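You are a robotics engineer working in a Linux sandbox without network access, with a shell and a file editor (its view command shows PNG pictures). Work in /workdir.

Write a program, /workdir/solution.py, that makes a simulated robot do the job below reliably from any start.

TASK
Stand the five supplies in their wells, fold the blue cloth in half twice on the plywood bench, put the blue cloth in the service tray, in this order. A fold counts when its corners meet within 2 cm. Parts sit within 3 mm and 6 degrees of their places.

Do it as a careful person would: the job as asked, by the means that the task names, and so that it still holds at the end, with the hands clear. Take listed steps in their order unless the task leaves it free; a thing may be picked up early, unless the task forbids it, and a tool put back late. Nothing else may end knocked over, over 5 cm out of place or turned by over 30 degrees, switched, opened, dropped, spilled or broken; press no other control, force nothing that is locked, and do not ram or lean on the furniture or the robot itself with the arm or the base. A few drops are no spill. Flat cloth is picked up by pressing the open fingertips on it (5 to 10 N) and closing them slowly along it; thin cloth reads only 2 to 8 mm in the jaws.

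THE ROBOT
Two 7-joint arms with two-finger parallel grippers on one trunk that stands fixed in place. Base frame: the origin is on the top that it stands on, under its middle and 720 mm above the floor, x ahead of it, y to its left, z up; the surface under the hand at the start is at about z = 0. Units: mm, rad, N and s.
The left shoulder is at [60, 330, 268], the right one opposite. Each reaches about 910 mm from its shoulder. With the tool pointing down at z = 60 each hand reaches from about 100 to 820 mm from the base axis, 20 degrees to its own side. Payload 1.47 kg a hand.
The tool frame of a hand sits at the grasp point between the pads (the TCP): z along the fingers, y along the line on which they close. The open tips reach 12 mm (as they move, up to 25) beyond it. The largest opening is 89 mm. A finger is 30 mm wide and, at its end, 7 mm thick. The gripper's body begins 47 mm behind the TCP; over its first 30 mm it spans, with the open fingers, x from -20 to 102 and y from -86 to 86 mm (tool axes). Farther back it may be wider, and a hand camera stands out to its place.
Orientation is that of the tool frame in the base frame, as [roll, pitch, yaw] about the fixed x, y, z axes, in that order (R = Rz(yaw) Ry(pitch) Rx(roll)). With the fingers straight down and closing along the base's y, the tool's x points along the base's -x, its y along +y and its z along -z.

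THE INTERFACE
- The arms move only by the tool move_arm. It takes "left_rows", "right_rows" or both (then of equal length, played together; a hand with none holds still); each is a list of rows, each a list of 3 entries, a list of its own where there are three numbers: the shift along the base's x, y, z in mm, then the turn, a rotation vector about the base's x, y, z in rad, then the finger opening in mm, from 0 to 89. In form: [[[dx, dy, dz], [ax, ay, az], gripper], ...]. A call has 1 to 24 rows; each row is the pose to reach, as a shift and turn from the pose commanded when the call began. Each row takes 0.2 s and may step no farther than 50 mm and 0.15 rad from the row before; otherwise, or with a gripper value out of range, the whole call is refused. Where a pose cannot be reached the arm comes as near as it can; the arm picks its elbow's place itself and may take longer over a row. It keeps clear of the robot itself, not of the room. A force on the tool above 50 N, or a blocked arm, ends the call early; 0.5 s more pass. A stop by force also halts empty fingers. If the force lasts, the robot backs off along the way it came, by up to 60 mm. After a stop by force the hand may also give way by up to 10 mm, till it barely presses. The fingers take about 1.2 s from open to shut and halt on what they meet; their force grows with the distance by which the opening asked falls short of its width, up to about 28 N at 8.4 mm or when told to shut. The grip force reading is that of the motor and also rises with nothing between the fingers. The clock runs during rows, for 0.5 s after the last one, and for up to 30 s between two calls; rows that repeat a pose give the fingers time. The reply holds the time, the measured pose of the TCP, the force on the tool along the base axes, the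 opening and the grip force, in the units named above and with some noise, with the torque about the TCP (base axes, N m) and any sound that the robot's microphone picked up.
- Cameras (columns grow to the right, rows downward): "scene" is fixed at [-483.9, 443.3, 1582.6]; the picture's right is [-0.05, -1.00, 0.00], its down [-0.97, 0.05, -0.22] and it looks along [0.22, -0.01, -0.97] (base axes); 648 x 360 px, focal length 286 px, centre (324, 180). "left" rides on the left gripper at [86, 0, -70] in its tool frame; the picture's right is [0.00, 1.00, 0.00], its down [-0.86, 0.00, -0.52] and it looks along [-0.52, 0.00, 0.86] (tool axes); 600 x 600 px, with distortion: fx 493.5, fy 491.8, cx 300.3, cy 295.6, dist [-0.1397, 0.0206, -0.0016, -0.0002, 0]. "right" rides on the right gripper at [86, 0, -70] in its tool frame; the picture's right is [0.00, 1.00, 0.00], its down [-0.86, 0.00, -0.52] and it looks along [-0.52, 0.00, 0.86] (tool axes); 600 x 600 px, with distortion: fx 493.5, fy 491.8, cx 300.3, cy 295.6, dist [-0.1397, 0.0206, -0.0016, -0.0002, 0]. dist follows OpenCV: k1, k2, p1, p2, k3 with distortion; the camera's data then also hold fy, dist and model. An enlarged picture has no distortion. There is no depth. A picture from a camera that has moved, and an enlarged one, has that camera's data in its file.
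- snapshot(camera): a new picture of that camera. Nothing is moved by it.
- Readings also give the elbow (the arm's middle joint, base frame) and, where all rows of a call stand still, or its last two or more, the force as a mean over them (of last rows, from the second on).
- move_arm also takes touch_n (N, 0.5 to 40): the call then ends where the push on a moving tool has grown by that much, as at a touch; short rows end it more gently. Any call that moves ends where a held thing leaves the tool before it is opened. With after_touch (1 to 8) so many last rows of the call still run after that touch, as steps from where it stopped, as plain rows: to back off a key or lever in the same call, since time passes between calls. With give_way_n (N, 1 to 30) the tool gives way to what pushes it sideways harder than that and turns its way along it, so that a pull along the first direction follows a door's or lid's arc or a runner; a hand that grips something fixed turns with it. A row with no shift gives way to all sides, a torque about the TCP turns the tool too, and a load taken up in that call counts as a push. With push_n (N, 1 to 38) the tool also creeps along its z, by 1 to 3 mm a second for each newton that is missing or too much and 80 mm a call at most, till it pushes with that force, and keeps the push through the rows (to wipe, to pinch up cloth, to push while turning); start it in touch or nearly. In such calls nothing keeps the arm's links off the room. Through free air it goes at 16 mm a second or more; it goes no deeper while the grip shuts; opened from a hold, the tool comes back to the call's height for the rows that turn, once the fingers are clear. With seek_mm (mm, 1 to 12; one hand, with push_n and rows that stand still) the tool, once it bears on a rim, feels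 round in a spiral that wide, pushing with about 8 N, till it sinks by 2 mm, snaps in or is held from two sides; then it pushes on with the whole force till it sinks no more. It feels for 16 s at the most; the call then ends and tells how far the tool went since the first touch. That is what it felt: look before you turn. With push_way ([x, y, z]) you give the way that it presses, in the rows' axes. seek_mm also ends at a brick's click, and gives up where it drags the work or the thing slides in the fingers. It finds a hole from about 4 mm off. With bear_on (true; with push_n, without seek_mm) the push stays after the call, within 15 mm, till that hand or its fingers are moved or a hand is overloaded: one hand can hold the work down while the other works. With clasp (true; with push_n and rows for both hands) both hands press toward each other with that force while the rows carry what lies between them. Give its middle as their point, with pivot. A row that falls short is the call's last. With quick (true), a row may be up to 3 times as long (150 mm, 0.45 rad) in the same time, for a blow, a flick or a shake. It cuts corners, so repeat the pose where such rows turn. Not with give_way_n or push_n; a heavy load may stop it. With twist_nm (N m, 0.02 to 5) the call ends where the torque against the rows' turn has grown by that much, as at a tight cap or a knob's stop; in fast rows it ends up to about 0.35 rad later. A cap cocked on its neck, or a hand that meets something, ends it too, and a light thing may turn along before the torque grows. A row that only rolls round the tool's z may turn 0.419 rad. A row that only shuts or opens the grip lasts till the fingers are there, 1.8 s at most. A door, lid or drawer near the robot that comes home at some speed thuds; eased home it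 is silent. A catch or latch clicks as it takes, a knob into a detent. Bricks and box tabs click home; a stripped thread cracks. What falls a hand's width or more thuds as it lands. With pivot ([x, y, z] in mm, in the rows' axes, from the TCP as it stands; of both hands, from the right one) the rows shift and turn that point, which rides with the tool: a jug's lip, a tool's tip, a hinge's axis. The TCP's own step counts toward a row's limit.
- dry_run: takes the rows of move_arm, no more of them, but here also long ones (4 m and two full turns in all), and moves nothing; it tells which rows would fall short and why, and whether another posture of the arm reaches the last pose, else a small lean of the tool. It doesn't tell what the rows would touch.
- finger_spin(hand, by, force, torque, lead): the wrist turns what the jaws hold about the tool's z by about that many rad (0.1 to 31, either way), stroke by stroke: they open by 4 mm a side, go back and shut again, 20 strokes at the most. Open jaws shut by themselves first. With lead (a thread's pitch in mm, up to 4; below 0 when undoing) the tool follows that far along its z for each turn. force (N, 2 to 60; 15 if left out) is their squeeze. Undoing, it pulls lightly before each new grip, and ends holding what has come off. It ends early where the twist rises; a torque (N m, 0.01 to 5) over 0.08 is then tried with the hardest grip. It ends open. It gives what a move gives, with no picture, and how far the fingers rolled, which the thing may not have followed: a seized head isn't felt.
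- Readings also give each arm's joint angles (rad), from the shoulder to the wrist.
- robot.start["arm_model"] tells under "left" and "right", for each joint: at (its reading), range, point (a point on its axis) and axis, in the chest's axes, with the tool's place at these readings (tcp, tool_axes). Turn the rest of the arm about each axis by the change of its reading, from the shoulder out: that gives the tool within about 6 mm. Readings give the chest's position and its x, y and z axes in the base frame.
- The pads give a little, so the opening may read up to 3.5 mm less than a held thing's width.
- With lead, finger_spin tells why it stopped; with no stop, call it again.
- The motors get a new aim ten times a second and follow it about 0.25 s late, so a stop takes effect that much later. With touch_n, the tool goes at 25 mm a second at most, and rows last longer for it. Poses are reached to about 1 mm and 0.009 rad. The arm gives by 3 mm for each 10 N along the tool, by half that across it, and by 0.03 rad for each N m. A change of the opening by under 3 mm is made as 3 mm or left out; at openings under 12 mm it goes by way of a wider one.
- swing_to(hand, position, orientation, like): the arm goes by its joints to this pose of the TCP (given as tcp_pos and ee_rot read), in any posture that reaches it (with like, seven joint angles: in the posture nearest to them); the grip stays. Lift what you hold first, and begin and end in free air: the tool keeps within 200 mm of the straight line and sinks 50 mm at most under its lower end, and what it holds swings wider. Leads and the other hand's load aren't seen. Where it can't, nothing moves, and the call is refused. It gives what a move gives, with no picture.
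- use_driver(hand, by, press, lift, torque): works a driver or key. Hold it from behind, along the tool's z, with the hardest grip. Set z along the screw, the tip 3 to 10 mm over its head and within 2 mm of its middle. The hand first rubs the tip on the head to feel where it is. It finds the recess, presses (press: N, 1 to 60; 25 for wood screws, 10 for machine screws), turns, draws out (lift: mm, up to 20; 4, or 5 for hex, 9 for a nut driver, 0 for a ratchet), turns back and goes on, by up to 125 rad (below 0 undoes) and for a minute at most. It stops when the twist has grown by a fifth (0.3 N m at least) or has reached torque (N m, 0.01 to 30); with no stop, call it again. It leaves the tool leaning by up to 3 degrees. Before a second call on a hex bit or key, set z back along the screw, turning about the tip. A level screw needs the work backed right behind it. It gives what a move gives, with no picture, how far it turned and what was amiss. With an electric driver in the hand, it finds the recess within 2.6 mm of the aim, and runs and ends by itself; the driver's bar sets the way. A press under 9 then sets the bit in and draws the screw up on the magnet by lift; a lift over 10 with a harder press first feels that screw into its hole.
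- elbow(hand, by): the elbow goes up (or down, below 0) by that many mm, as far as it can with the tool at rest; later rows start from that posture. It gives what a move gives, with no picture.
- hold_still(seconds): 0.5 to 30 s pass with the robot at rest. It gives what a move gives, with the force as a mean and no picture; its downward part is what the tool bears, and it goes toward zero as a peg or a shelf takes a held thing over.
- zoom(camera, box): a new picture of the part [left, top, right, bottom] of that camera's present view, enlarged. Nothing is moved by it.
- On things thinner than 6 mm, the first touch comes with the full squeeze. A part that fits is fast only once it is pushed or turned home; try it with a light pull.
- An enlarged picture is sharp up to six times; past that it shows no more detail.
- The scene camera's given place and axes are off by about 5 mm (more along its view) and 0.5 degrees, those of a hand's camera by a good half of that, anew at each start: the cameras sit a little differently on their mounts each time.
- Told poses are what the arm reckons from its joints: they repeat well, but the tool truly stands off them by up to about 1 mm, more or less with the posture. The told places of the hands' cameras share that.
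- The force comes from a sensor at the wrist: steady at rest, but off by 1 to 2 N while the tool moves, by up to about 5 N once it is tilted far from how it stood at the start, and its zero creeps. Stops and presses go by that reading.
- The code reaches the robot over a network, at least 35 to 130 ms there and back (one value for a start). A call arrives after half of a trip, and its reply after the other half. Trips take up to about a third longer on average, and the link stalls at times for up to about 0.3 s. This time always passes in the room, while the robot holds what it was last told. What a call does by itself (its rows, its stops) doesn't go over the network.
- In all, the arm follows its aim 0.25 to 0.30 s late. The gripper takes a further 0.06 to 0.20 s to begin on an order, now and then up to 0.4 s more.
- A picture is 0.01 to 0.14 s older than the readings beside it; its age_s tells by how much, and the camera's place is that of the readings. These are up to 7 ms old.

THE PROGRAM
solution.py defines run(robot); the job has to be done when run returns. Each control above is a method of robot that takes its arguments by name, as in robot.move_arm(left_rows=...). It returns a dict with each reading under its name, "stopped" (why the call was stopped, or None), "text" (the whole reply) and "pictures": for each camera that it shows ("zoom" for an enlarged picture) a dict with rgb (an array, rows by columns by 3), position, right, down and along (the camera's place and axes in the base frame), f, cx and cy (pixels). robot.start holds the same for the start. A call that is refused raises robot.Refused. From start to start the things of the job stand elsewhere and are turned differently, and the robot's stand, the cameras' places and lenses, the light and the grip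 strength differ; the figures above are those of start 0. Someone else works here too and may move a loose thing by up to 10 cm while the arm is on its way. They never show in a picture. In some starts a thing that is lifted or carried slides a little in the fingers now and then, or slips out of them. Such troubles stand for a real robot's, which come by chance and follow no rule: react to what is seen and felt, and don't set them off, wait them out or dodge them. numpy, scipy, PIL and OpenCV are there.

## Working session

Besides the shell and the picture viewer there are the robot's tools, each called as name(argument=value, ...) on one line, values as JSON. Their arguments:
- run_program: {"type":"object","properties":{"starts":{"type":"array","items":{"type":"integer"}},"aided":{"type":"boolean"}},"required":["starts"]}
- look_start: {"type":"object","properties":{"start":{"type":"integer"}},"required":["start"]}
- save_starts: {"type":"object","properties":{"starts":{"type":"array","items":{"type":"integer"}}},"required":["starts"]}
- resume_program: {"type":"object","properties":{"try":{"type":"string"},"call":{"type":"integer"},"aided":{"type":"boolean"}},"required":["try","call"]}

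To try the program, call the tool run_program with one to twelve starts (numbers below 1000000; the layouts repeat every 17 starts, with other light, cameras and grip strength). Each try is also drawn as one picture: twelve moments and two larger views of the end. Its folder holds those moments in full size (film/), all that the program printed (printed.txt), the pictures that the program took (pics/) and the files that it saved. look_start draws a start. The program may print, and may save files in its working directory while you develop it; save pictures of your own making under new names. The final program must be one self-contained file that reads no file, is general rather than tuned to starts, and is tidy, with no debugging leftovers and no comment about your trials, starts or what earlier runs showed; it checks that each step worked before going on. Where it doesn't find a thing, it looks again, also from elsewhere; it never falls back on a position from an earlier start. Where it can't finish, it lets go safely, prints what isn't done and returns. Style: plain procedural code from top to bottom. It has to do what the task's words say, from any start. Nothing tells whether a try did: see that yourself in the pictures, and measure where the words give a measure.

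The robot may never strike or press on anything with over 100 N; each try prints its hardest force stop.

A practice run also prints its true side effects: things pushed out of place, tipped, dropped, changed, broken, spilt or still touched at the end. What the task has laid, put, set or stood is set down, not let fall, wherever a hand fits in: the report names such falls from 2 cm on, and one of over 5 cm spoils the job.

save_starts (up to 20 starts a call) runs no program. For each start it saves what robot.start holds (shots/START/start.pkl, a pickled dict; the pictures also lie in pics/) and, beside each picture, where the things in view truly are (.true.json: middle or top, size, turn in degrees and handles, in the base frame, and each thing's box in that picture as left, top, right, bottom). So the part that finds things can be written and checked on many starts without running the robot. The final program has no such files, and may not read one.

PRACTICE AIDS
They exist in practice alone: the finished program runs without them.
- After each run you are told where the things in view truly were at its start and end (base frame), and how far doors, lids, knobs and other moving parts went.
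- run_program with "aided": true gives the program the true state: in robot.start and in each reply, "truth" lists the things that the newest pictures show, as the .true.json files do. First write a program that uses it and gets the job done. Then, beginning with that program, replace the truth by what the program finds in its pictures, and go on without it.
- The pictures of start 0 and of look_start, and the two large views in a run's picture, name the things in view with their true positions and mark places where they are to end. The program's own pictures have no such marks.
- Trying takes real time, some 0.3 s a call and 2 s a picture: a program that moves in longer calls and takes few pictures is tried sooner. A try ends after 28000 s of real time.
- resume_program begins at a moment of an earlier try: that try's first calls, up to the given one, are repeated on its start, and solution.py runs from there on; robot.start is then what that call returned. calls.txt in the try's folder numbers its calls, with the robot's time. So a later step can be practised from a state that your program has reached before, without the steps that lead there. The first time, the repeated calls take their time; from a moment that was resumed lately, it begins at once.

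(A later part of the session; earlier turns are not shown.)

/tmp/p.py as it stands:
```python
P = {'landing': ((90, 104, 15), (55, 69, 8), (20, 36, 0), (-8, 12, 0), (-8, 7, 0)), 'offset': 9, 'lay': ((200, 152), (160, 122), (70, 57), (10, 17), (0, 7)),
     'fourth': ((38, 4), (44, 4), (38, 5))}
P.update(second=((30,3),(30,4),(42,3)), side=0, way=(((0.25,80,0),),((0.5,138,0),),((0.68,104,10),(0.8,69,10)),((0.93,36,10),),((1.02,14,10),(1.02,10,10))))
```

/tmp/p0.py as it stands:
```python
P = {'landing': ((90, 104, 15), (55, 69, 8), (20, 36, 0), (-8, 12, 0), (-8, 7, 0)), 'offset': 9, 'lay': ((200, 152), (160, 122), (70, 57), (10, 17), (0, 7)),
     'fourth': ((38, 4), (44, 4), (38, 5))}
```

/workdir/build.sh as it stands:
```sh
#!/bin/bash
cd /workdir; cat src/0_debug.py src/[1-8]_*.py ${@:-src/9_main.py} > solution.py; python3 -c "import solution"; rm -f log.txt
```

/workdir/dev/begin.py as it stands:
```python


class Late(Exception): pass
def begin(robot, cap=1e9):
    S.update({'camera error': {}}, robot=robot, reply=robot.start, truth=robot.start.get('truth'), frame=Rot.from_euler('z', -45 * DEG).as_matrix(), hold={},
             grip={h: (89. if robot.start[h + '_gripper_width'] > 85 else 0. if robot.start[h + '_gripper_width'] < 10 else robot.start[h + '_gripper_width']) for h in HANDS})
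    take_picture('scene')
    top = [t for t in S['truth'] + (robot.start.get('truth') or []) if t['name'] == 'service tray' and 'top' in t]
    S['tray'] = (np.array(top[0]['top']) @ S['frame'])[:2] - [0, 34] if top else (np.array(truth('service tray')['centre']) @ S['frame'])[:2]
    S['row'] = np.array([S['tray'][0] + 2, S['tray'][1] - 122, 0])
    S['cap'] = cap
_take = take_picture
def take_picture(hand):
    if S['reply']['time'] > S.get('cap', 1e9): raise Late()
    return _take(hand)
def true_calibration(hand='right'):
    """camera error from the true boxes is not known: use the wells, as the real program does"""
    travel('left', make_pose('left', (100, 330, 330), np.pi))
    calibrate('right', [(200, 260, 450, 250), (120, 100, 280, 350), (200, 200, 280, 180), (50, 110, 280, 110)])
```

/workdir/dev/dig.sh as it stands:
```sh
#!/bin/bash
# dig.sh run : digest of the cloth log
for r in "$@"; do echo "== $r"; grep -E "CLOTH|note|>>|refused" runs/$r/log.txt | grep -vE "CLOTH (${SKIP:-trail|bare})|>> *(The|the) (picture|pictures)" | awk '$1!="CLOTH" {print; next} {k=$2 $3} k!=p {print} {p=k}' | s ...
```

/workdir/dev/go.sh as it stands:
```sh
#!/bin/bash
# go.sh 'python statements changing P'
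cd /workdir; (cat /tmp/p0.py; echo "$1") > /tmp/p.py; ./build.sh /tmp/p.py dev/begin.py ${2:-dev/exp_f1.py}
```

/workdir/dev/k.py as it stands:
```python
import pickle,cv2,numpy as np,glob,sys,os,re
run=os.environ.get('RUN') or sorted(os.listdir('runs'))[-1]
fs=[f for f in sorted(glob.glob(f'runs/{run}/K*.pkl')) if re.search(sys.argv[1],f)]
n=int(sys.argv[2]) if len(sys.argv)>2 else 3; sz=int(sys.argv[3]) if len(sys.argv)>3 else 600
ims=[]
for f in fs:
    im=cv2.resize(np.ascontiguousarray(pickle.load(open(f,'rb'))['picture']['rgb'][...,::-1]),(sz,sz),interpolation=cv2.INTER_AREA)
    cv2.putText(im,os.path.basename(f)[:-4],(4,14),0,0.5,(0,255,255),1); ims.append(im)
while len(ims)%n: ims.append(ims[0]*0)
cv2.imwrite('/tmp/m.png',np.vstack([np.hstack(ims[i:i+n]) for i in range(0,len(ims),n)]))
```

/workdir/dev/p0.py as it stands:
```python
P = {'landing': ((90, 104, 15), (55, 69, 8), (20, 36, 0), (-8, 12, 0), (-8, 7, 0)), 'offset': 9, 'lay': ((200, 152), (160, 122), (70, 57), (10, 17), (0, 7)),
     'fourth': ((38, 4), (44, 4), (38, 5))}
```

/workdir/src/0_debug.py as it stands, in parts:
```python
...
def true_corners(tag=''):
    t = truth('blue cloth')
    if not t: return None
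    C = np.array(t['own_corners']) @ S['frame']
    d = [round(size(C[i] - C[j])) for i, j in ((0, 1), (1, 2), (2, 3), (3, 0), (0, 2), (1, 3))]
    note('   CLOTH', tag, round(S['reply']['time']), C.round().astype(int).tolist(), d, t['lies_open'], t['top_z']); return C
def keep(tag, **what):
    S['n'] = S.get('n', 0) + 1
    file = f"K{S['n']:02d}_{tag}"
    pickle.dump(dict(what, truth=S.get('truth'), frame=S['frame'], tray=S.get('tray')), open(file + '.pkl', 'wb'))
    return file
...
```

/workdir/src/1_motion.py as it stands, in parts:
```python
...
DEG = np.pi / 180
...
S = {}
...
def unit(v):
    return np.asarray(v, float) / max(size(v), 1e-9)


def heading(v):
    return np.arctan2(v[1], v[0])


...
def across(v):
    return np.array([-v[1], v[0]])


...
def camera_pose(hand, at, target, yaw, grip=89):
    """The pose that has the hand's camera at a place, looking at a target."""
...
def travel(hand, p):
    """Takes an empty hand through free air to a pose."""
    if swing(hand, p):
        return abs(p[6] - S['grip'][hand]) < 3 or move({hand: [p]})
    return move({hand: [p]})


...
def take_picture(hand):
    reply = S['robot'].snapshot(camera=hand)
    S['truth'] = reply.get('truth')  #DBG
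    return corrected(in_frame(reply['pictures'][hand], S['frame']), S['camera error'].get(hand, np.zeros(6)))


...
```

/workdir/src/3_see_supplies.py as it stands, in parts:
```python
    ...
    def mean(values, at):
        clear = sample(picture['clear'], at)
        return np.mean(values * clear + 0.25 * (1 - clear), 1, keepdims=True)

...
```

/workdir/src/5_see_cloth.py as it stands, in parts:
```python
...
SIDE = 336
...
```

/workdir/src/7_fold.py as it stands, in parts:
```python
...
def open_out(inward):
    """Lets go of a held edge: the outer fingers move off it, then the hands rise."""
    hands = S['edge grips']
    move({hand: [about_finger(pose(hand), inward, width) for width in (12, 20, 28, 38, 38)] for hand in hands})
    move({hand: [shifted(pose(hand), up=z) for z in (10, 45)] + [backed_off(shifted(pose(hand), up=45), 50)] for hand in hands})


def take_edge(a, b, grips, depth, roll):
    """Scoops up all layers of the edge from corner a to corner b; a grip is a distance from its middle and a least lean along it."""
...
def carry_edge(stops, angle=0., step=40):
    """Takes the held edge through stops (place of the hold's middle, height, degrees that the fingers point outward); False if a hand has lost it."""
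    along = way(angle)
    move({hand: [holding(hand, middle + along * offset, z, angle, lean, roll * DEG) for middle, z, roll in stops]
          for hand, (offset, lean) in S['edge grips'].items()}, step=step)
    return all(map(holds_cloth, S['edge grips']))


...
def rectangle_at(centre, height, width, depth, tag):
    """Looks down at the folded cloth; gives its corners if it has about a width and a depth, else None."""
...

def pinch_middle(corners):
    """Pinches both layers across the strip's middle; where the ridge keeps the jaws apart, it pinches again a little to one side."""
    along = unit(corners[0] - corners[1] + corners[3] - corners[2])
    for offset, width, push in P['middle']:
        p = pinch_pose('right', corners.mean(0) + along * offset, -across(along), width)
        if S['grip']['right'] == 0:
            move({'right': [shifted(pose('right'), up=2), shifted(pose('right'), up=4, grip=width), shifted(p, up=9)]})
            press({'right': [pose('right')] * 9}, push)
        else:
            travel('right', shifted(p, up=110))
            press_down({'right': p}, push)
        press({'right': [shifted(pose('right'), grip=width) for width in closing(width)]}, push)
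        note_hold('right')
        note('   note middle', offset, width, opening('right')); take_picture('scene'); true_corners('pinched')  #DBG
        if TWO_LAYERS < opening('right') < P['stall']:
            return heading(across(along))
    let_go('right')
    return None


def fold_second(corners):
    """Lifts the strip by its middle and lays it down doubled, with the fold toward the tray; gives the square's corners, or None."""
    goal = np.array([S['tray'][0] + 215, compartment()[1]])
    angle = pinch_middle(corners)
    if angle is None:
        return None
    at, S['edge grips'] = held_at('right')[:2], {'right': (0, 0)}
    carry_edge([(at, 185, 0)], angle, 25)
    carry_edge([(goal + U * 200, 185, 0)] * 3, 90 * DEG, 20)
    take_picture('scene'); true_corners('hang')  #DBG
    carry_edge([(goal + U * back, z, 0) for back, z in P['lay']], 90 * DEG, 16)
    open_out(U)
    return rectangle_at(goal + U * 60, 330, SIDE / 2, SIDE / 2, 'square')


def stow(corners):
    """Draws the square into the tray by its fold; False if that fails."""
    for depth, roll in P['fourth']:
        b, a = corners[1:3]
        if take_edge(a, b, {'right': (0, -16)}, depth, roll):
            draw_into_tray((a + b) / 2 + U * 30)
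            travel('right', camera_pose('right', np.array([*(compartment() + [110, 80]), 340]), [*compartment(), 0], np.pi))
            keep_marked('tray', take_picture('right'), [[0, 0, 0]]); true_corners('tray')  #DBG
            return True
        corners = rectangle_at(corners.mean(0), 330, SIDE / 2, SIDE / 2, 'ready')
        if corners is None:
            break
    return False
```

View /workdir/start0/pics/000_scene.png

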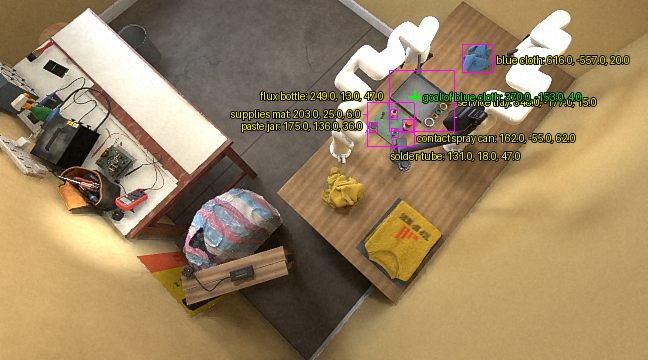

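```bash
cd /workdir; mkdir -p dev/old/v5; cp src/*.py dev/old/v5/; python3 - <<'E'
import re
s=open('src/7_fold.py').read()
i=s.index('def pinch_middle'); j=s.index('def stow')
s=s[:i]+'''def fold_second(corners):
    """Takes the strip's left end by its middle and lays it on the right one; gives the square's corners, or None."""
    for depth, roll in P['second']:
        far_b, b, a, far_a = corners
        if take_edge(a, b, {'right': (P['side'], 0)}, depth, roll):
            along = unit(b - a)
            start, goal = (a + b) / 2 - across(along) * S['held depth'], (far_a + far_b) / 2 + across(along) * S['held depth']
            for stops in P['way']:
                carry_edge([(start + (goal - start) * share, z, roll) for share, z, roll in stops], heading(along), 20)
                keep('way', picture=take_picture('right')); take_picture('scene'); true_corners('way')  #DBG
            open_out(across(along))
            return rectangle_at(goal - U * 70, 330, SIDE / 2, SIDE / 2, 'square')
        corners = rectangle_at(corners.mean(0), 420, SIDE, SIDE / 2, 'strip')
        if corners is None:
            break
    return None


'''+s[j:]
open('src/7_fold.py','w').write(s)
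E
cat >> /tmp/p0.py <<'E'
P.update(second=((30,3),(30,4),(42,3)), side=0, way=[[(0.25,80,0)],[(0.5,138,0)],[(0.68,104,10)],[(0.8,69,10)],[(0.93,36,10)],[(1.0,14,10),(1.0,10,10)]])
E
cp /tmp/p0.py dev/p0.py; cat dev/exp_f2.py; dev/go.sh "" dev/exp_f2.py; dev/dig.sh 080* | tail -20; ls runs | tail -3
```

```text
def run(robot):
    begin(robot)
    S['edge'] = S['tray'][1] + 248
    S['work'] = np.array([max(S['tray'][0], 345), min(S['edge'], 368)])
    corners = rectangle_at(np.array([S['work'][0] + 323, S['edge'] - 150]), 420, SIDE, SIDE / 2, 'strip')
    corners = fold_second(corners)
    if corners is not None: print(stow(corners))
== 080*
C strip 180 [[852,286,3],[528,283,5],[525,286,1],[855,295,1]] [325,6,330,9,327,328] 0.5 18.0
sides strip [338. 166. 342. 165.] [1,5,2,1] 56893
bare right 0.0 6.8
C way 201 [[789,281,92],[529,281,5],[527,285,1],[802,273,87]] [274,6,288,16,278,285] 0.39 98.0
C way 202 [[710,284,135],[529,281,5],[527,285,1],[723,274,127]] [223,6,234,19,227,230] 0.29 150.0
C way 205 [[621,287,71],[529,281,5],[527,285,1],[637,274,72]] [113,6,132,21,117,127] 0.26 81.0
C way 206 [[583,288,45],[529,281,5],[527,285,1],[591,280,49]] [68,6,80,12,72,76] 0.26 51.0
C way 207 [[540,272,51],[518,284,3],[517,288,1],[557,266,50]] [54,5,67,19,57,64] 0.25 51.0
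C square 220 [[498,291,15],[501,284,3],[500,286,1],[502,286,27]] [15,4,26,14,15,24] 0.26 27.0
sides square [170. 176. 166. 173.] [1,0,0,2] 29182
078_start8
079_start8
080_start8
```

resume_program(try="071_start8", call=84, aided=true)

```text
start 8: the program ran to its end; ended at 240 s after 50 calls; force stops 0; side effects: none; picture: runs/081_start8/film.png
truly, at the start (base frame, mm): contact spray can middle [76.0, 152.0, 19.0], turned -132.0 degrees; flux bottle middle [118.0, 45.0, 47.0], turned 135.0 degrees; solder tube middle [151.0, -103.0, 12.0], turned 139.0 degrees; glue tube middle [312.0, 3.0, 42.0], turned -110.0 degrees; paste jar middle [273.0, 175.0, 22.0], turned -47.0 degrees; blue cloth middle [590.0, -598.0, 21.0], its own corners [[658.0, -687.0, 8.0], [667.0, -590.0, 1.0], [561.0, -501.0, 1.0], [540.0, -690.0, 1.0]], 20% lying open; plywood bench top [134.0, -219.0, 0.0], turned 135.0 degrees; service tray top [370.0, -153.0, 4.0], turned 135.0 degrees; service tray middle [346.0, -177.0, 15.0], turned 135.0 degrees; supplies mat middle [205.0, 35.0, 6.0], turned 135.0 degrees
truly, at the end (base frame, mm): contact spray can middle [76.0, 152.0, 19.0], turned -132.0 degrees; flux bottle middle [118.0, 45.0, 47.0], turned 135.0 degrees; solder tube middle [151.0, -103.0, 12.0], turned 139.0 degrees; glue tube middle [312.0, 3.0, 42.0], turned -110.0 degrees; paste jar middle [273.0, 175.0, 22.0], turned -47.0 degrees; blue cloth middle [380.0, -156.0, 9.0], its own corners [[500.0, -168.0, 7.0], [489.0, -159.0, 15.0], [468.0, -156.0, 20.0], [502.0, -170.0, 5.0]], 26% lying open; plywood bench top [134.0, -219.0, 0.0], turned 135.0 degrees; service tray top [370.0, -153.0, 4.0], turned 135.0 degrees; service tray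 middle [346.0, -177.0, 15.0], turned 135.0 degrees; supplies mat middle [205.0, 35.0, 6.0], turned 135.0 degrees
True
```

```bash
cd /workdir; dev/dig.sh 081_start8; ls runs/081_start8; rm -f /tmp/m.png; python3 dev/k.py 'way|square|tray|ready' 4 420
```

```text
== 081_start8
C strip 180 [[852,286,3],[528,283,5],[525,286,1],[855,295,1]] [325,6,330,9,327,328] 0.5 18.0
sides strip [338. 166. 342. 165.] [1,5,2,1] 56893
bare right 0.0 3.6
C way 194 [[851,286,3],[570,250,75],[581,234,54],[854,296,1]] [293,29,285,10,280,297] 0.39 100.0
C way 196 [[851,286,3],[646,258,128],[655,240,108],[854,296,1]] [242,28,233,10,227,247] 0.29 159.0
C way 197 [[851,286,3],[704,271,102],[704,247,78],[854,296,1]] [178,34,176,10,170,183] 0.29 124.0
C way 199 [[851,286,3],[752,284,80],[740,263,50],[854,296,1]] [126,38,129,10,123,130] 0.28 86.0
C way 200 [[852,286,3],[832,284,48],[779,271,30],[855,295,1]] [49,58,85,9,80,54] 0.26 50.0
C way 201 [[859,292,1],[851,286,26],[803,272,28],[857,296,1]] [27,51,65,4,66,27] 0.26 29.0
C square 211 [[861,294,2],[854,297,17],[846,279,22],[859,296,1]] [17,21,31,3,30,17] 0.26 24.0
sides square [173. 171. 171. 172.] [3,1,1,1] 29592
bare right 0.02 4.0
C laid 233 [[472,235,7],[457,234,16],[441,221,20],[475,235,5]] [17,21,40,3,37,21] 0.25 37.0
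C tray 240 [[472,235,7],[458,233,15],[441,221,20],[475,235,5]] [16,22,40,3,37,20] 0.26 31.0
K01_strip.pkl
K01_strip.png
K02_bare_right.jpg
K02_bare_right.pkl
K03_way.pkl
K04_way.pkl
K05_way.pkl
K06_way.pkl
K07_way.pkl
K08_way.pkl
K09_square.pkl
K09_square.png
K10_bare_right.jpg
K10_bare_right.pkl
K11_tray.jpg
K11_tray.pkl
calls.txt
film
film.png
log.txt
pics
printed.txt
solution.py
```

View /tmp/m.png

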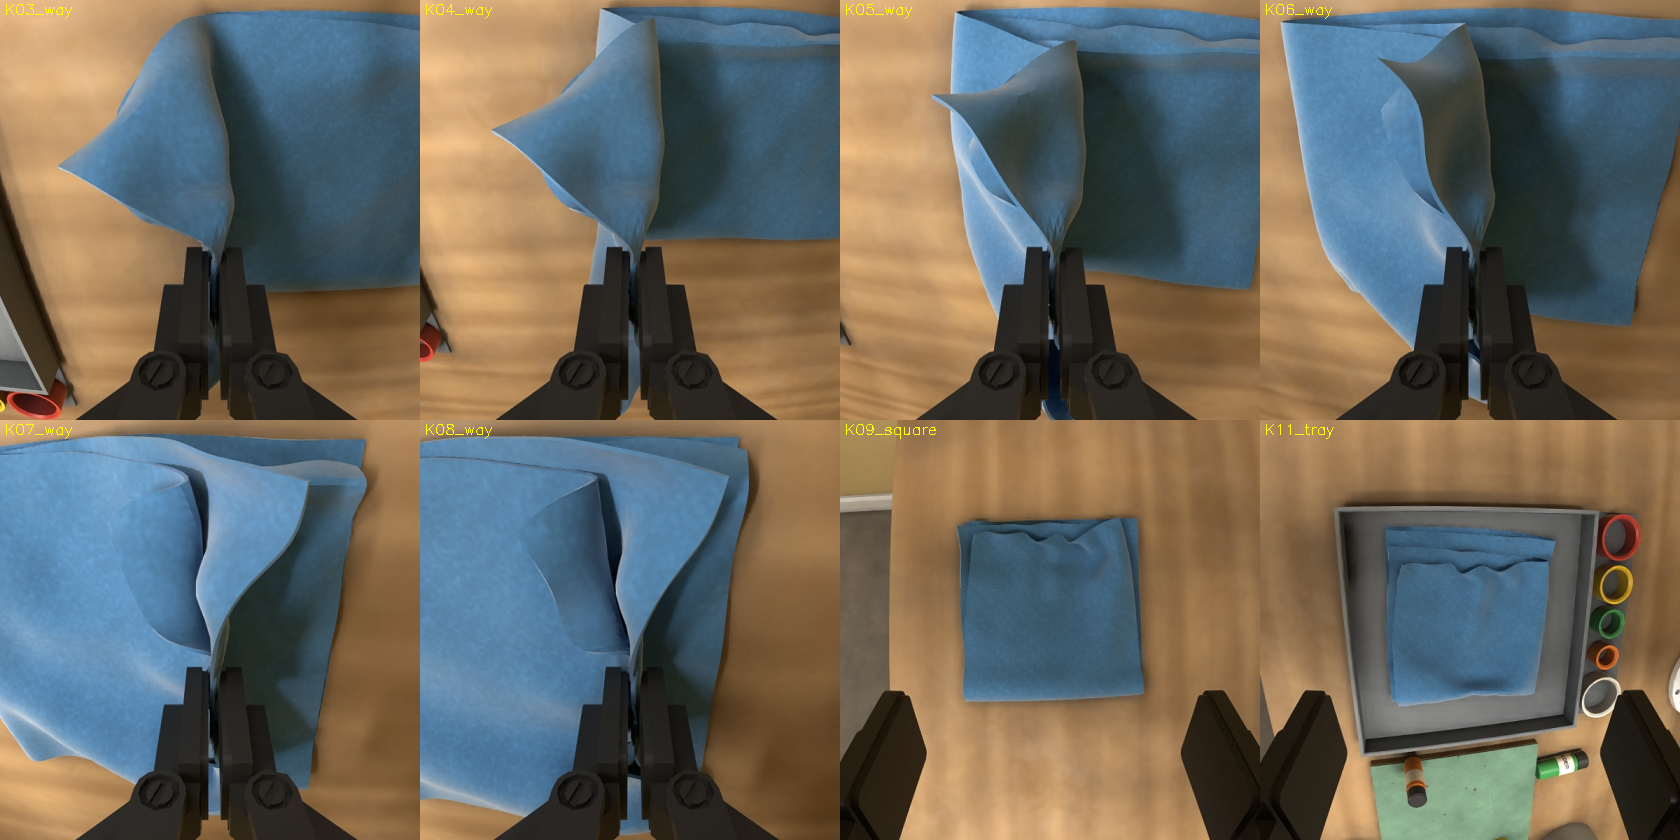

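```bash
cd /workdir; grep -n "def fold_second" -B3 -A34 runs/071_start0/solution.py; grep -n "^P" -A3 runs/071_start0/solution.py | head; for s in 0 3 4 7 8 9; do dev/dig.sh 071_start$s | grep -E "==|strip|square|tray|placed" ; done
```

```text
1403-    return None
1404-
1405-
1406:def fold_second(corners):
1407-    """Turns the strip end-on and folds it in half; False if that fails."""
1408-    along = unit(corners[0] - corners[1])
1409-    slide(corners.mean(0), along, np.array([S['tray'][0] + 240, S['edge'] - 225]), -90 * DEG - heading(along))
1410-    for attempt in range(4):
1411-        corners = rectangle_at((240, -185), 420, SIDE / 2, SIDE, 'turned')
1412-        if corners is None:
1413-            break
1414-        b, a = corners[:2]
1415-        if take_edge(a, b, 2, attempt):
1416-            return fold_over((a + b) / 2, size(b - a), 25)
1417-    return False
1418-
1419-
1420-def stow():
1421-    """Puts the folded square into the tray; False if that fails."""
1422-    for attempt in range(4):
1423-        corners = rectangle_at((240, -150), 330, SIDE / 2, SIDE / 2, 'square')
1424-        if corners is None:
1425-            break
1426-        b, a = corners[:2]
1427-        if take_edge(a, b, 4, attempt):
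1428-            lay_square_in_tray((a + b) / 2)
1429-            park_left()
1430-            travel('right', camera_pose('right', np.array([*(compartment() + [110, 80]), 340]), [*compartment(), 0], np.pi))
1431-            keep_marked('tray', take_picture('right'), [[0, 0, 0]]); true_corners('tray')  #DBG
1432-            return True
1433-    return False
1434-
1435-
1436-class Late(Exception): pass
1437-def begin(robot, cap=1e9):
1438-    S.update({'camera error': {}}, robot=robot, reply=robot.start, truth=robot.start.get('truth'), frame=Rot.from_euler('z', -45 * DEG).as_matrix(), hold={},
1439-             grip={h: (89. if robot.start[h + '_gripper_width'] > 85 else 0. if robot.start[h + '_gripper_width'] < 10 else robot.start[h + '_gripper_width']) for h in HANDS})
1440-    take_picture('scene')
== 071_start0
C placed 173 [[862,279,3],[540,284,10],[528,296,3],[861,294,6]] [322,18,334,15,335,321] 0.5 19.0
C strip 183 [[861,291,5],[537,286,8],[528,296,3],[861,296,4]] [323,15,333,5,332,324] 0.5 19.0
sides strip [340. 164. 339. 164.] [5,0,1,2] 56216
C placed 283 [[677,308,1],[681,278,22],[678,281,16],[662,317,2]] [37,7,42,17,31,48] 0.25 28.0
C square 293 [[681,305,1],[680,299,20],[681,293,2],[669,317,3]] [20,19,26,17,11,27] 0.25 27.0
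sides square [169. 162. 175. 171.] [9,2,0,1] 28308
C tray 326 [[284,113,19],[455,226,18],[451,226,8],[276,162,25]] [204,11,187,50,202,189] 0.21 69.0
== 071_start3
C placed 184 [[853,291,3],[860,297,3],[526,307,4],[533,288,6]] [9,334,20,320,327,327] 0.5 17.0
C strip 194 [[855,293,3],[860,297,3],[525,308,1],[530,293,4]] [6,335,17,325,331,330] 0.5 17.0
sides strip [339. 168. 340. 165.] [4,2,1,1] 56422
C placed 239 [[697,306,5],[678,319,1],[684,288,6],[676,310,23]] [23,31,28,28,21,24] 0.25 24.0
C square 248 [[697,306,6],[679,320,1],[684,288,9],[683,320,16]] [23,33,33,21,23,16] 0.26 24.0
sides square [174. 167. 176. 170.] [11,4,3,0] 29110
C tray 280 [[483,122,54],[427,226,11],[443,202,14],[449,233,16]] [126,30,32,122,97,23] 0.29 54.0
== 071_start4
C placed 169 [[854,281,5],[528,281,5],[526,301,1],[858,286,1]] [326,21,332,7,329,330] 0.5 19.0
C strip 178 [[855,286,3],[526,283,3],[526,301,1],[858,286,1]] [329,18,332,3,329,332] 0.5 18.0
sides strip [337. 167. 339. 159.] [2,4,1,1] 56174
C placed 247 [[694,300,1],[672,299,14],[680,298,10],[687,303,3]] [25,8,11,9,17,18] 0.25 23.0
C square 256 [[694,300,1],[686,304,18],[684,300,5],[687,303,3]] [19,14,5,9,11,15] 0.26 23.0
sides square [169. 166. 175. 167.] [4,3,2,1] 28399
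C square 283 [[697,297,2],[691,299,26],[689,301,12],[689,301,9]] [25,14,3,12,13,17] 0.25 28.0
sides square [163. 161. 176. 166.] [0,2,2,1] 27792
C square 309 [[689,299,3],[694,296,37],[689,301,18],[682,301,10]] [34,20,11,11,15,30] 0.23 38.0
sides square [166. 152. 175. 165.] [1,4,1,1] 26972
C tray 343 [[442,210,5],[447,243,18],[446,237,5],[442,231,9]] [36,14,8,22,27,16] 0.24 27.0
== 071_start7
C placed 174 [[802,277,8],[810,293,6],[480,295,4],[479,283,5]] [18,330,12,323,322,331] 0.5 17.0
C strip 184 [[804,278,7],[810,291,6],[479,295,4],[479,293,6]] [15,332,3,325,326,331] 0.51 17.0
sides strip [341. 165. 342. 164.] [1,6,2,2] 56703
== 071_start8
C placed 169 [[853,276,5],[528,278,10],[525,286,1],[855,295,1]] [325,12,330,20,328,327] 0.5 20.0
C strip 177 [[852,286,3],[528,283,5],[525,286,1],[855,295,1]] [325,6,330,9,327,328] 0.5 18.0
sides strip [334. 164. 339. 163.] [0,5,1,1] 55792
C placed 225 [[702,308,1],[695,295,8],[687,296,4],[695,310,3]] [16,9,17,8,19,16] 0.26 20.0
C square 234 [[701,307,3],[699,301,8],[689,308,6],[694,310,6]] [8,13,6,8,13,11] 0.26 20.0
sides square [167. 163. 177. 165.] [5,2,1,2] 27950
C square 260 [[699,310,1],[704,310,15],[689,307,2],[684,309,3]] [15,20,5,15,10,24] 0.25 25.0
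sides square [165. 159. 176. 160.] [4,1,1,1] 27392
C tray 293 [[438,215,5],[456,235,20],[435,224,8],[436,223,6]] [31,27,2,9,10,28] 0.24 30.0
== 071_start9
C placed 195 [[851,276,6],[528,269,4],[523,285,5],[853,293,1]] [324,17,330,18,329,326] 0.5 19.0
C strip 205 [[850,290,3],[527,274,5],[522,283,4],[853,293,1]] [324,10,331,4,328,327] 0.5 17.0
sides strip [335. 167. 340. 165.] [1,3,2,1] 56438
C placed 279 [[687,320,2],[684,307,15],[683,311,4],[673,330,7]] [18,12,21,18,10,27] 0.25 26.0
C square 288 [[691,317,2],[689,311,5],[689,311,3],[681,329,4]] [7,2,19,15,7,19] 0.26 21.0
sides square [178. 165. 174. 175.] [15,4,0,2] 29356
C tray 322 [[443,216,6],[451,226,18],[452,216,5],[435,228,7]] [18,17,21,14,9,20] 0.24 30.0
```

```bash
cd /workdir; cat > dev/exp_h1.py <<'E'

def run(robot):
    begin(robot)
    S['edge'] = S['tray'][1] + 248
    S['work'] = np.array([max(S['tray'][0], 345), min(S['edge'], 368)])
    corners = rectangle_at(np.array([S['work'][0] + 323, S['edge'] - 150]), 420, SIDE, SIDE / 2, 'strip')
    for depth, roll in P['second']:
        a, far_a, far_b, b = corners
        if take_edge(a, b, {'right': (P['side'], 0)}, depth, roll):
            origin = np.array([S['work'][0] + 480, (a + b)[1] / 2])
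            travel('left', camera_pose('left', np.array([480, 440, 260]), [700, 210, 90], -45 * DEG))
            for stops in P['hang']:
                carry_edge([(origin + U * u, z, roll) for u, z, roll in stops], -90 * DEG, P['step'])
                keep('way', picture=take_picture('left')); true_corners('way')
            keep('ahead', picture=take_picture('right'))
            take_picture('scene')
            C = true_corners('far'); far = C[np.argsort(C[:, 2])[:2]].mean(0)[:2]
            goal = far - V * 83 - U * S['held depth']
            for back, z, roll in P['landing2']:
                carry_edge([(goal - U * back, z, roll)], -90 * DEG, 14)
            keep('way', picture=take_picture('left')); true_corners('placed')
            open_out(-U)
            keep('way', picture=take_picture('left'))
            corners = rectangle_at(goal - U * 70, 330, SIDE / 2, SIDE / 2, 'square')
            if corners is not None: print(stow(corners))
            return
        corners = rectangle_at(corners.mean(0), 420, SIDE, SIDE / 2, 'strip')
E
cat >> /tmp/p0.py <<'E'
P.update(step=30, hang=[[(-60,150,0)],[(-130,290,0),(-130,340,0)],[(60,340,0),(60,340,0),(60,340,0)],[(40,315,0),(-20,275,0)],[(-120,210,0)],[(-228,135,22)]], landing2=((90,104,15),(55,69,8),(20,36,0),(-2,14,0),(-2,9,0)))
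E
cp /tmp/p0.py dev/p0.py; dev/go.sh "" dev/exp_h1.py
```

```text
(no output)
```

resume_program(try="071_start8", call=84, aided=true)

```text
start 8: the program ran to its end; ended at 299 s after 83 calls; force stops 0; side effects: none; picture: runs/082_start8/film.png
truly, at the start (base frame, mm): contact spray can middle [76.0, 152.0, 19.0], turned -132.0 degrees; flux bottle middle [118.0, 45.0, 47.0], turned 135.0 degrees; solder tube middle [151.0, -103.0, 12.0], turned 139.0 degrees; glue tube middle [312.0, 3.0, 42.0], turned -110.0 degrees; paste jar middle [273.0, 175.0, 22.0], turned -47.0 degrees; blue cloth middle [590.0, -598.0, 21.0], its own corners [[658.0, -687.0, 8.0], [667.0, -590.0, 1.0], [561.0, -501.0, 1.0], [540.0, -690.0, 1.0]], 20% lying open; plywood bench top [134.0, -219.0, 0.0], turned 135.0 degrees; service tray top [370.0, -153.0, 4.0], turned 135.0 degrees; service tray middle [346.0, -177.0, 15.0], turned 135.0 degrees; supplies mat middle [205.0, 35.0, 6.0], turned 135.0 degrees
truly, at the end (base frame, mm): contact spray can middle [76.0, 152.0, 19.0], turned -132.0 degrees; flux bottle middle [118.0, 45.0, 47.0], turned 135.0 degrees; solder tube middle [151.0, -103.0, 12.0], turned 139.0 degrees; glue tube middle [312.0, 3.0, 42.0], turned -110.0 degrees; paste jar middle [273.0, 175.0, 22.0], turned -47.0 degrees; blue cloth middle [711.0, -415.0, 6.0], its own corners [[737.0, -420.0, 3.0], [821.0, -397.0, 1.0], [825.0, -415.0, 6.0], [720.0, -418.0, 3.0]], 25% lying open; plywood bench top [134.0, -219.0, 0.0], turned 135.0 degrees; service tray top [370.0, -153.0, 4.0], turned 135.0 degrees; supplies mat middle [205.0, 35.0, 6.0], turned 135.0 degrees
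False
```

```bash
cd /workdir; dev/dig.sh $(ls runs | tail -1); rm -f /tmp/m.png; python3 dev/k.py 'way|ahead|square|tray|ready' 4 420
```

```text
== 082_start8
C strip 180 [[852,286,3],[528,283,5],[525,286,1],[855,295,1]] [325,6,330,9,327,328] 0.5 18.0
sides strip [338. 166. 342. 164.] [0,5,2,1] 56922
bare right 0.23 6.0
C way 200 [[837,240,124],[565,281,5],[563,284,1],[817,219,99]] [299,6,280,38,303,276] 0.37 165.0
C way 202 [[772,239,324],[720,255,18],[735,257,16],[745,207,295]] [311,15,284,51,311,282] 0.07 352.0
C way 204 [[955,241,318],[843,250,27],[852,262,28],[927,207,296]] [312,15,284,49,309,285] 0.07 348.0
C way 206 [[876,237,247],[867,286,1],[888,288,8],[851,211,224]] [251,23,232,43,245,236] 0.12 285.0
C way 208 [[769,233,170],[868,296,1],[884,287,5],[752,217,153]] [206,19,210,29,209,207] 0.25 222.0
C way 210 [[667,230,102],[854,288,1],[869,278,6],[653,218,80]] [221,19,236,28,229,227] 0.36 158.0
C far 210 [[668,231,103],[854,288,1],[869,278,6],[652,218,80]] [220,19,237,31,229,228] 0.36 158.0
C placed 217 [[810,217,3],[859,289,1],[875,278,5],[796,208,3]] [87,20,105,16,89,103] 0.26 24.0
C square 230 [[810,217,3],[859,289,1],[875,278,6],[796,208,3]] [87,20,105,16,89,103] 0.26 24.0
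sides square [184. 178. 168. 168.] [8,6,2,2] 30212
bare right 0.98 4.0
C ready 252 [[808,218,3],[857,291,1],[872,281,5],[795,209,3]] [88,19,105,16,89,103] 0.25 34.0
sides ready [188. 170. 157. 169.] [9,8,2,1] 28718
bare right 0.47 4.4
C ready 277 [[816,221,3],[862,295,1],[878,285,6],[803,211,3]] [87,19,105,16,89,102] 0.25 30.0
sides ready [187. 171. 157. 170.] [8,11,2,2] 28806
bare right 0.69 4.8
C ready 299 [[818,224,3],[861,300,1],[877,290,6],[805,214,3]] [87,19,105,17,88,103] 0.25 29.0
sides ready [189. 171. 158. 170.] [9,12,2,2] 28730
```

View /tmp/m.png

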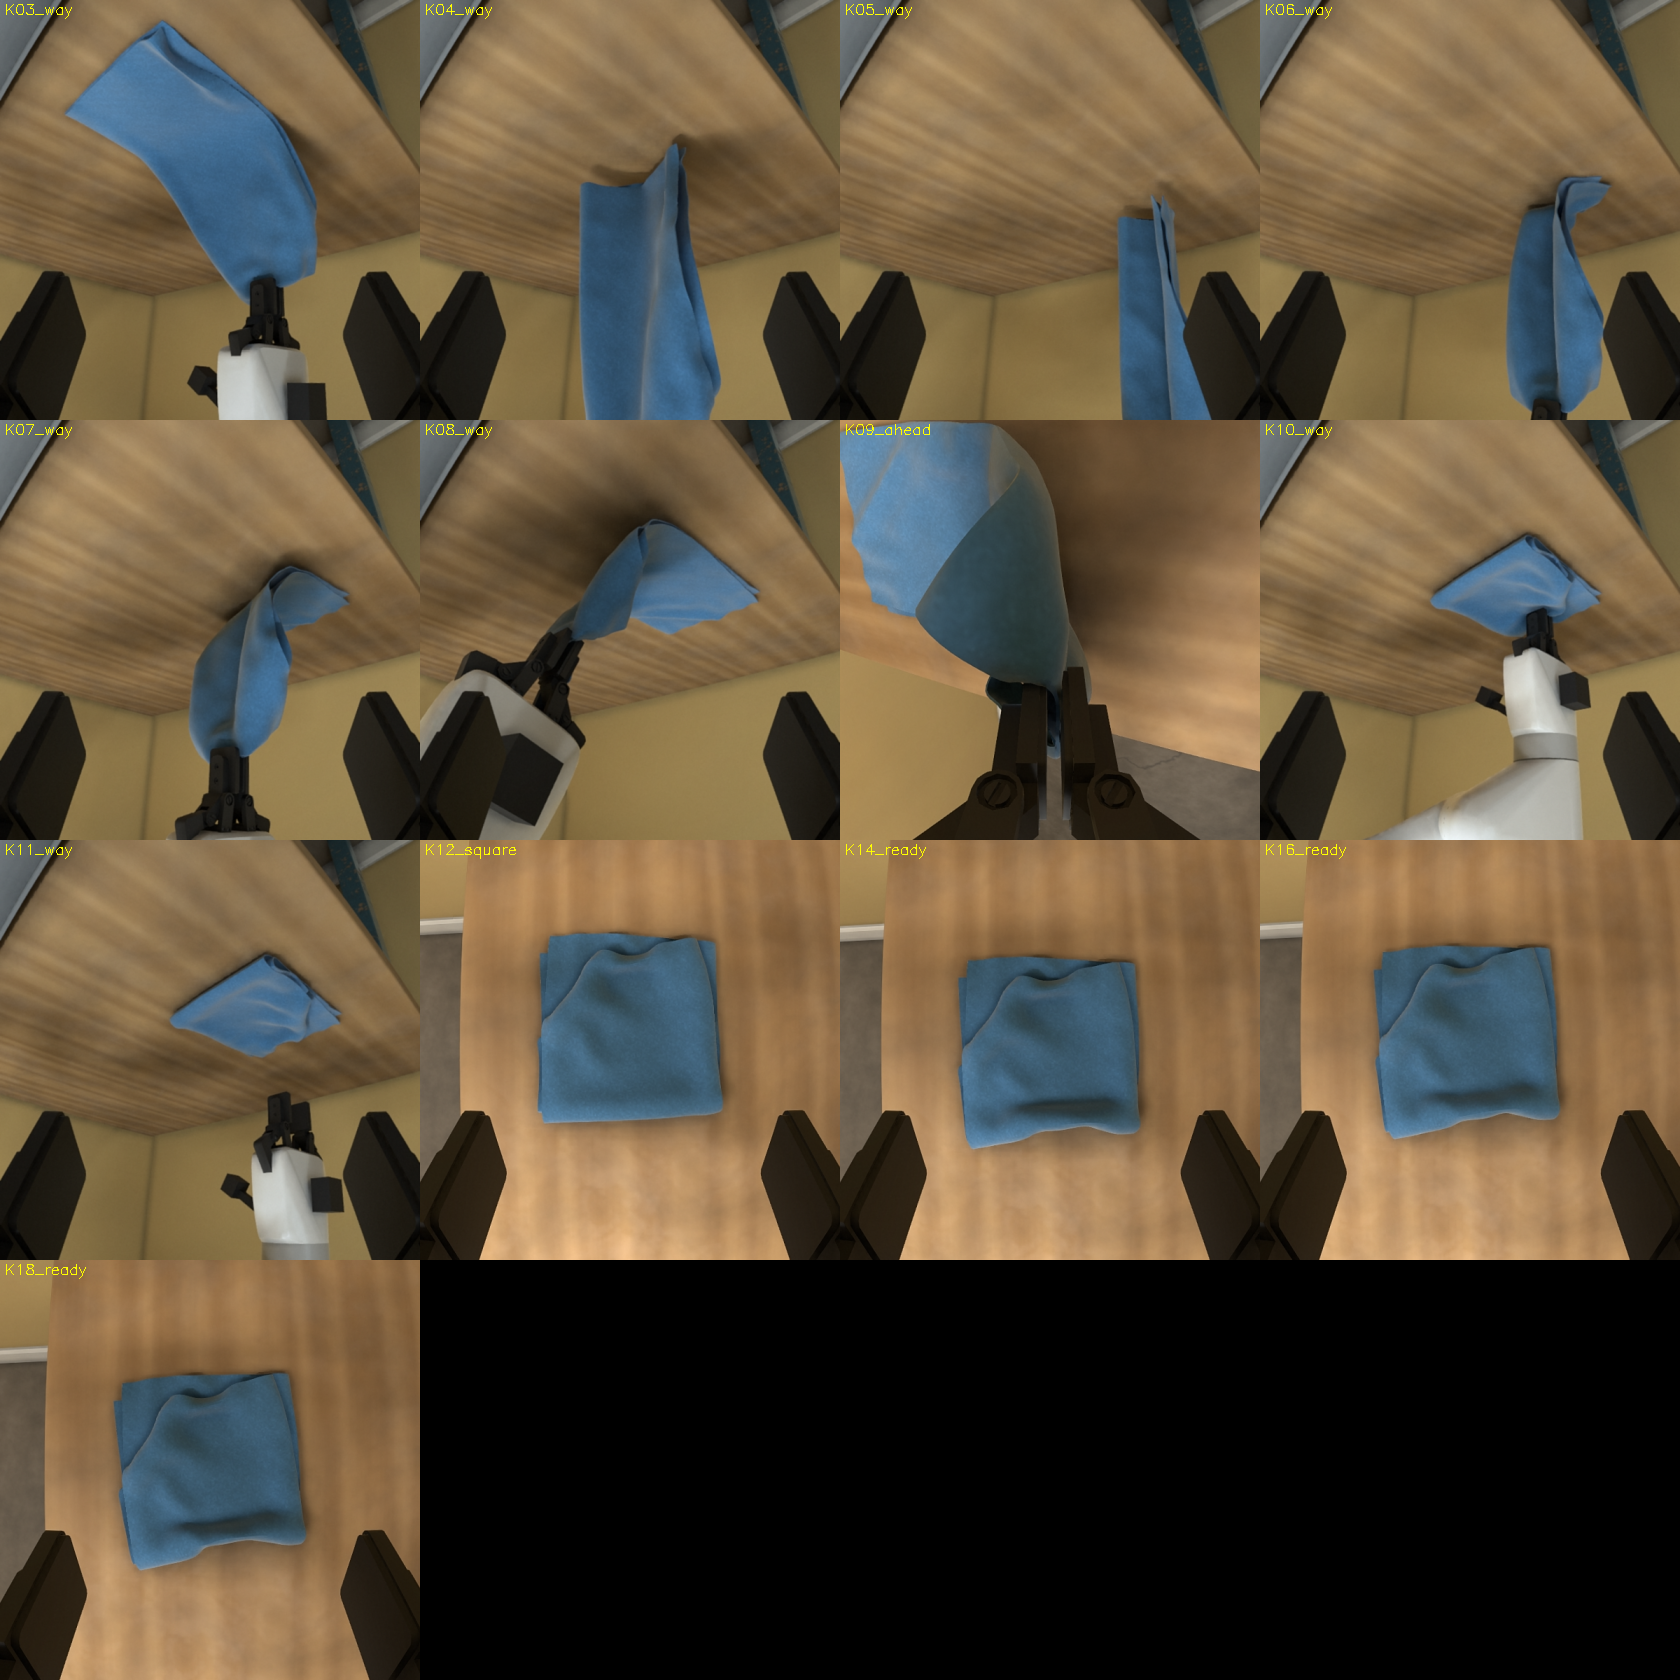

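```bash
cd /workdir; for r in runs/07[4-9]*; do r=$(basename $r); grep -E "^P\.update|^P\[" runs/$r/solution.py | cut -c1-220; dev/dig.sh $r; done; cat dev/exp_m1.py
```

```text
P.update(width=50, offset=0, side=0, push=8, lay=((70,150),(30,120),(-60,55),(-120,15),(-130,5)))
== 074_start8
C strip 180 [[852,286,3],[528,283,5],[525,286,1],[855,295,1]] [325,6,330,9,327,328] 0.5 18.0
sides strip [338. 166. 342. 164.] [0,5,2,1] 56922
swing refused [590.4 321.  190.    0.2  -0.3   5.5  89. ] it found no way there; nothing moved
>> left hand out of reach,approached as far as the arm can: row 19 (row 19: the arm is stretched; short by 22.0 mm and 0.105 rad)
C pinched 199 [[841,286,3],[544,280,5],[542,284,1],[844,296,1]] [297,6,303,10,300,300] 0.46 26.0
C lift 200 [[822,284,3],[564,284,5],[561,287,1],[824,293,1]] [258,6,263,9,260,261] 0.39 63.0
C hang 204 [[778,290,37],[752,284,37],[765,281,35],[766,284,29]] [26,13,6,16,15,16] 0.07 203.0
C laid 214 [[713,288,5],[692,298,2],[694,288,6],[715,284,1]] [23,10,22,7,18,27] 0.26 24.0
C square 223 [[713,288,4],[692,298,2],[694,288,5],[715,284,1]] [23,11,22,6,19,28] 0.27 22.0
sides square [179. 172. 175. 175.] [9,2,2,2] 30226
C side 229 [[713,288,4],[692,298,2],[694,288,5],[715,284,1]] [23,11,22,6,19,28] 0.27 22.0
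P.update(tests=((30,18,8,0),(30,24,8,0),(38,36,1.5,0),(38,36,3,0),(38,26,3,0),(30,24,8,90),(38,36,3,90),(30,20,14,0)))
== 075_start10
C wide 91 [[665,80,1],[552,323,10],[661,66,1],[926,196,1]] [268,280,295,285,15,395] 0.46 34.0
test 30 18 8 0 z 3.2 w 1.9
C lifted 108 [[664,81,1],[552,323,9],[662,69,54],[925,192,1]] [267,280,295,284,54,395] 0.44 54.0
C wide 115 [[663,81,2],[552,323,9],[659,62,6],[925,192,1]] [267,282,296,284,19,395] 0.46 32.0
test 30 24 8 0 z 3.2 w 2.3
C lifted 132 [[661,81,1],[552,324,9],[659,62,53],[923,189,1]] [266,286,297,283,55,395] 0.45 53.0
C wide 141 [[655,83,1],[552,324,9],[652,59,9],[923,189,1]] [263,283,300,288,25,395] 0.47 32.0
test 38 36 1.5 0 z 3.2 w 3.4
C lifted 164 [[660,82,56],[552,322,9],[655,59,64],[912,168,1]] [267,287,286,272,25,391] 0.42 65.0
C wide 171 [[653,78,7],[552,323,7],[645,55,13],[912,168,1]] [264,284,290,275,25,392] 0.47 31.0
test 38 36 3 0 z 2.8 w 4.2
C lifted 191 [[654,77,55],[552,322,9],[651,54,64],[904,155,1]] [269,291,280,268,25,390] 0.43 64.0
C wide 199 [[643,76,7],[552,323,7],[634,53,13],[904,155,1]] [263,282,289,273,26,390] 0.47 32.0
test 38 26 3 0 z 3.5 w 4.2
C lifted 221 [[644,77,55],[552,322,9],[639,54,63],[899,146,1]] [265,287,282,269,25,388] 0.42 63.0
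C wide 230 [[634,75,7],[552,323,7],[626,49,15],[899,146,1]] [261,284,289,275,28,389] 0.46 32.0
test 30 24 8 90 z 2.5 w 0.0
C lifted 247 [[631,71,3],[552,323,7],[626,49,4],[899,147,1]] [264,284,291,278,23,389] 0.47 32.0
C wide 256 [[631,71,3],[553,322,7],[624,48,3],[899,147,1]] [263,283,293,278,25,388] 0.48 32.0
test 38 36 3 90 z 2.1 w 1.5
C lifted 271 [[628,72,5],[553,322,8],[609,69,35],[899,147,1]] [261,261,303,282,36,388] 0.46 51.0
C wide 279 [[629,72,4],[553,322,8],[614,47,3],[899,147,1]] [262,282,302,280,29,388] 0.48 32.0
test 30 20 14 0 z 2.7 w 2.3
C lifted 296 [[627,70,4],[553,322,8],[615,47,51],[899,147,1]] [263,286,306,283,54,388] 0.46 51.0
C wide 305 [[617,76,2],[553,322,8],[608,47,9],[899,147,1]] [255,281,308,291,31,388] 0.48 32.0
== 076_start8
C strip 180 [[852,286,3],[528,283,5],[525,286,1],[855,295,1]] [325,6,330,9,327,328] 0.5 18.0
sides strip [338. 166. 342. 164.] [0,5,2,1] 56922
pinched right 50.0 10.8
C hang 200 [[790,221,38],[767,228,27],[669,127,1],[832,186,1]] [26,143,174,66,158,82] 0.17 197.0
C square 213 [[727,232,11],[728,234,1],[624,117,1],[817,138,1]] [10,156,193,130,155,131] 0.31 49.0
sides square [198. 194. 279. 218.] [3,2,63,93] 34940
P.update(middle=((80,4),))
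== 077_start8
C strip 180 [[852,286,3],[528,283,5],[525,286,1],[855,295,1]] [325,6,330,9,327,328] 0.5 18.0
sides strip [338. 166. 342. 164.] [0,5,2,1] 56922
pinched right 80.0 10.4
C pinched 200 [[824,287,3],[564,288,5],[561,293,1],[827,296,1]] [261,7,266,9,263,264] 0.41 42.0
C hang 204 [[776,231,58],[764,218,41],[711,190,1],[862,166,1]] [24,73,153,122,96,118] 0.15 212.0
C square 217 [[699,253,1],[722,231,1],[706,200,1],[803,134,1]] [32,35,117,158,54,127] 0.3 35.0
sides square [245. 208. 245. 208.] [75,5,55,54] 35200
P.update(middle=((8,56,6),(14,50,6),(18,50,6)), stall=7)
== 078_start8
C strip 180 [[852,286,3],[528,283,5],[525,286,1],[855,295,1]] [325,6,330,9,327,328] 0.5 18.0
sides strip [338. 166. 342. 164.] [0,5,2,1] 56922
middle 8 56 10.4
C pinched 195 [[838,285,3],[547,280,11],[542,285,1],[841,295,1]] [291,12,299,10,296,294] 0.46 24.0
middle 14 50 10.0
C pinched 205 [[829,288,3],[558,282,13],[549,286,1],[833,297,1]] [272,15,284,10,280,276] 0.42 36.0
middle 18 50 10.0
C pinched 214 [[829,288,3],[572,284,13],[563,287,1],[832,297,1]] [258,16,269,10,267,260] 0.4 34.0
P.update(tests=((13,46,6,0),(-43,46,6,0),(71,46,6,0),(-100,46,6,0),(-17,46,6,0),(44,46,6,0),(-70,46,6,0),(99,46,6,0)))
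== 079_start8
C before 178 [[852,286,3],[528,283,5],[525,286,1],[855,295,1]] [325,6,330,9,327,328] 0.5 18.0
test 13 14.1 phase 0.3 46 6 0 w 2.4
C before 201 [[846,293,3],[535,284,13],[526,286,1],[856,295,1]] [311,15,330,11,320,321] 0.5 18.0
test -43 -42.5 phase -1.3 46 6 0 w 10.4
C before 214 [[844,295,3],[537,284,12],[528,286,1],[855,296,1]] [307,14,328,12,316,319] 0.49 18.0
test 71 71.9 phase 3.2 46 6 0 w 10.4
C before 227 [[848,295,3],[548,284,12],[539,284,1],[859,296,1]] [300,14,321,12,309,312] 0.48 18.0
test -100 -99.6 phase -3.3 46 6 0 w 2.4
C before 247 [[848,295,3],[543,283,8],[534,276,1],[859,296,1]] [305,13,326,12,314,316] 0.47 22.0
test -17 -17.0 phase -3.2 46 6 0 w 9.6
C before 261 [[851,293,3],[540,286,7],[531,281,1],[863,293,1]] [311,12,333,12,321,323] 0.48 17.0
test 44 45.2 phase 3.9 46 6 0 w 10.4
C before 276 [[853,298,3],[551,286,8],[542,281,1],[865,299,1]] [302,13,324,12,312,314] 0.48 18.0
test -70 -67.2 phase 1.5 46 6 0 w 3.6
C before 296 [[850,298,3],[551,289,9],[539,286,1],[862,299,1]] [299,15,323,12,311,311] 0.48 25.0
test 99 99.9 phase 3.6 46 6 0 w 3.2
C strip 320 [[846,300,1],[559,286,8],[547,284,1],[863,295,1]] [288,14,317,18,300,305] 0.47 26.0
sides strip [323. 166. 314. 164.] [5,4,1,2] 53172

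def side_look(tag, target, z=60):
    travel('left', camera_pose('left', np.array([target[0] - 170, target[1] + 190, 230]), [*target, z], -45 * DEG))
    keep(tag, picture=take_picture('left')); true_corners(tag)

def fold_middle(corners):
    middle, along = corners.mean(0), unit(corners[0] - corners[1] + corners[3] - corners[2])
    width = P['width']
    p = pinch_pose('right', middle + along * P['offset'] + across(along) * P['side'], -across(along), width)
    travel('right', shifted(p, up=110))
    press_down({'right': p}, P['push'])
    press({'right': [shifted(pose('right'), grip=w) for w in closing(width)]}, P['push'])
    note_hold('right')
    side_look('pinched', middle, 10)
    p = pose('right')
    move({'right': [shifted(p, up=50)]}, step=25)
    keep('lift', picture=take_picture('left')); true_corners('lift')
    move({'right': [shifted(p, up=185), shifted(p, along * 70, 185)]}, step=25)
    move({'right': [pose('right')] * 4})
    keep('hang', picture=take_picture('left')); true_corners('hang')
    park_left()
    move({'right': [shifted(p, along * a, z) for a, z in P['lay']]}, step=16)
    keep('laid', picture=take_picture('right')); true_corners('laid')
    S['edge grips'] = {'right': None}
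    open_out(along)
    return rectangle_at(middle - along * 50, 330, SIDE / 2, SIDE / 2, 'square')

def run(robot):
    begin(robot)
    S['edge'] = S['tray'][1] + 248
    S['work'] = np.array([max(S['tray'][0], 345), min(S['edge'], 368)])
    corners = rectangle_at(np.array([S['work'][0] + 323, S['edge'] - 150]), 420, SIDE, SIDE / 2, 'strip')
    corners = fold_middle(corners)
    side_look('side', corners.mean(0), 10)
```

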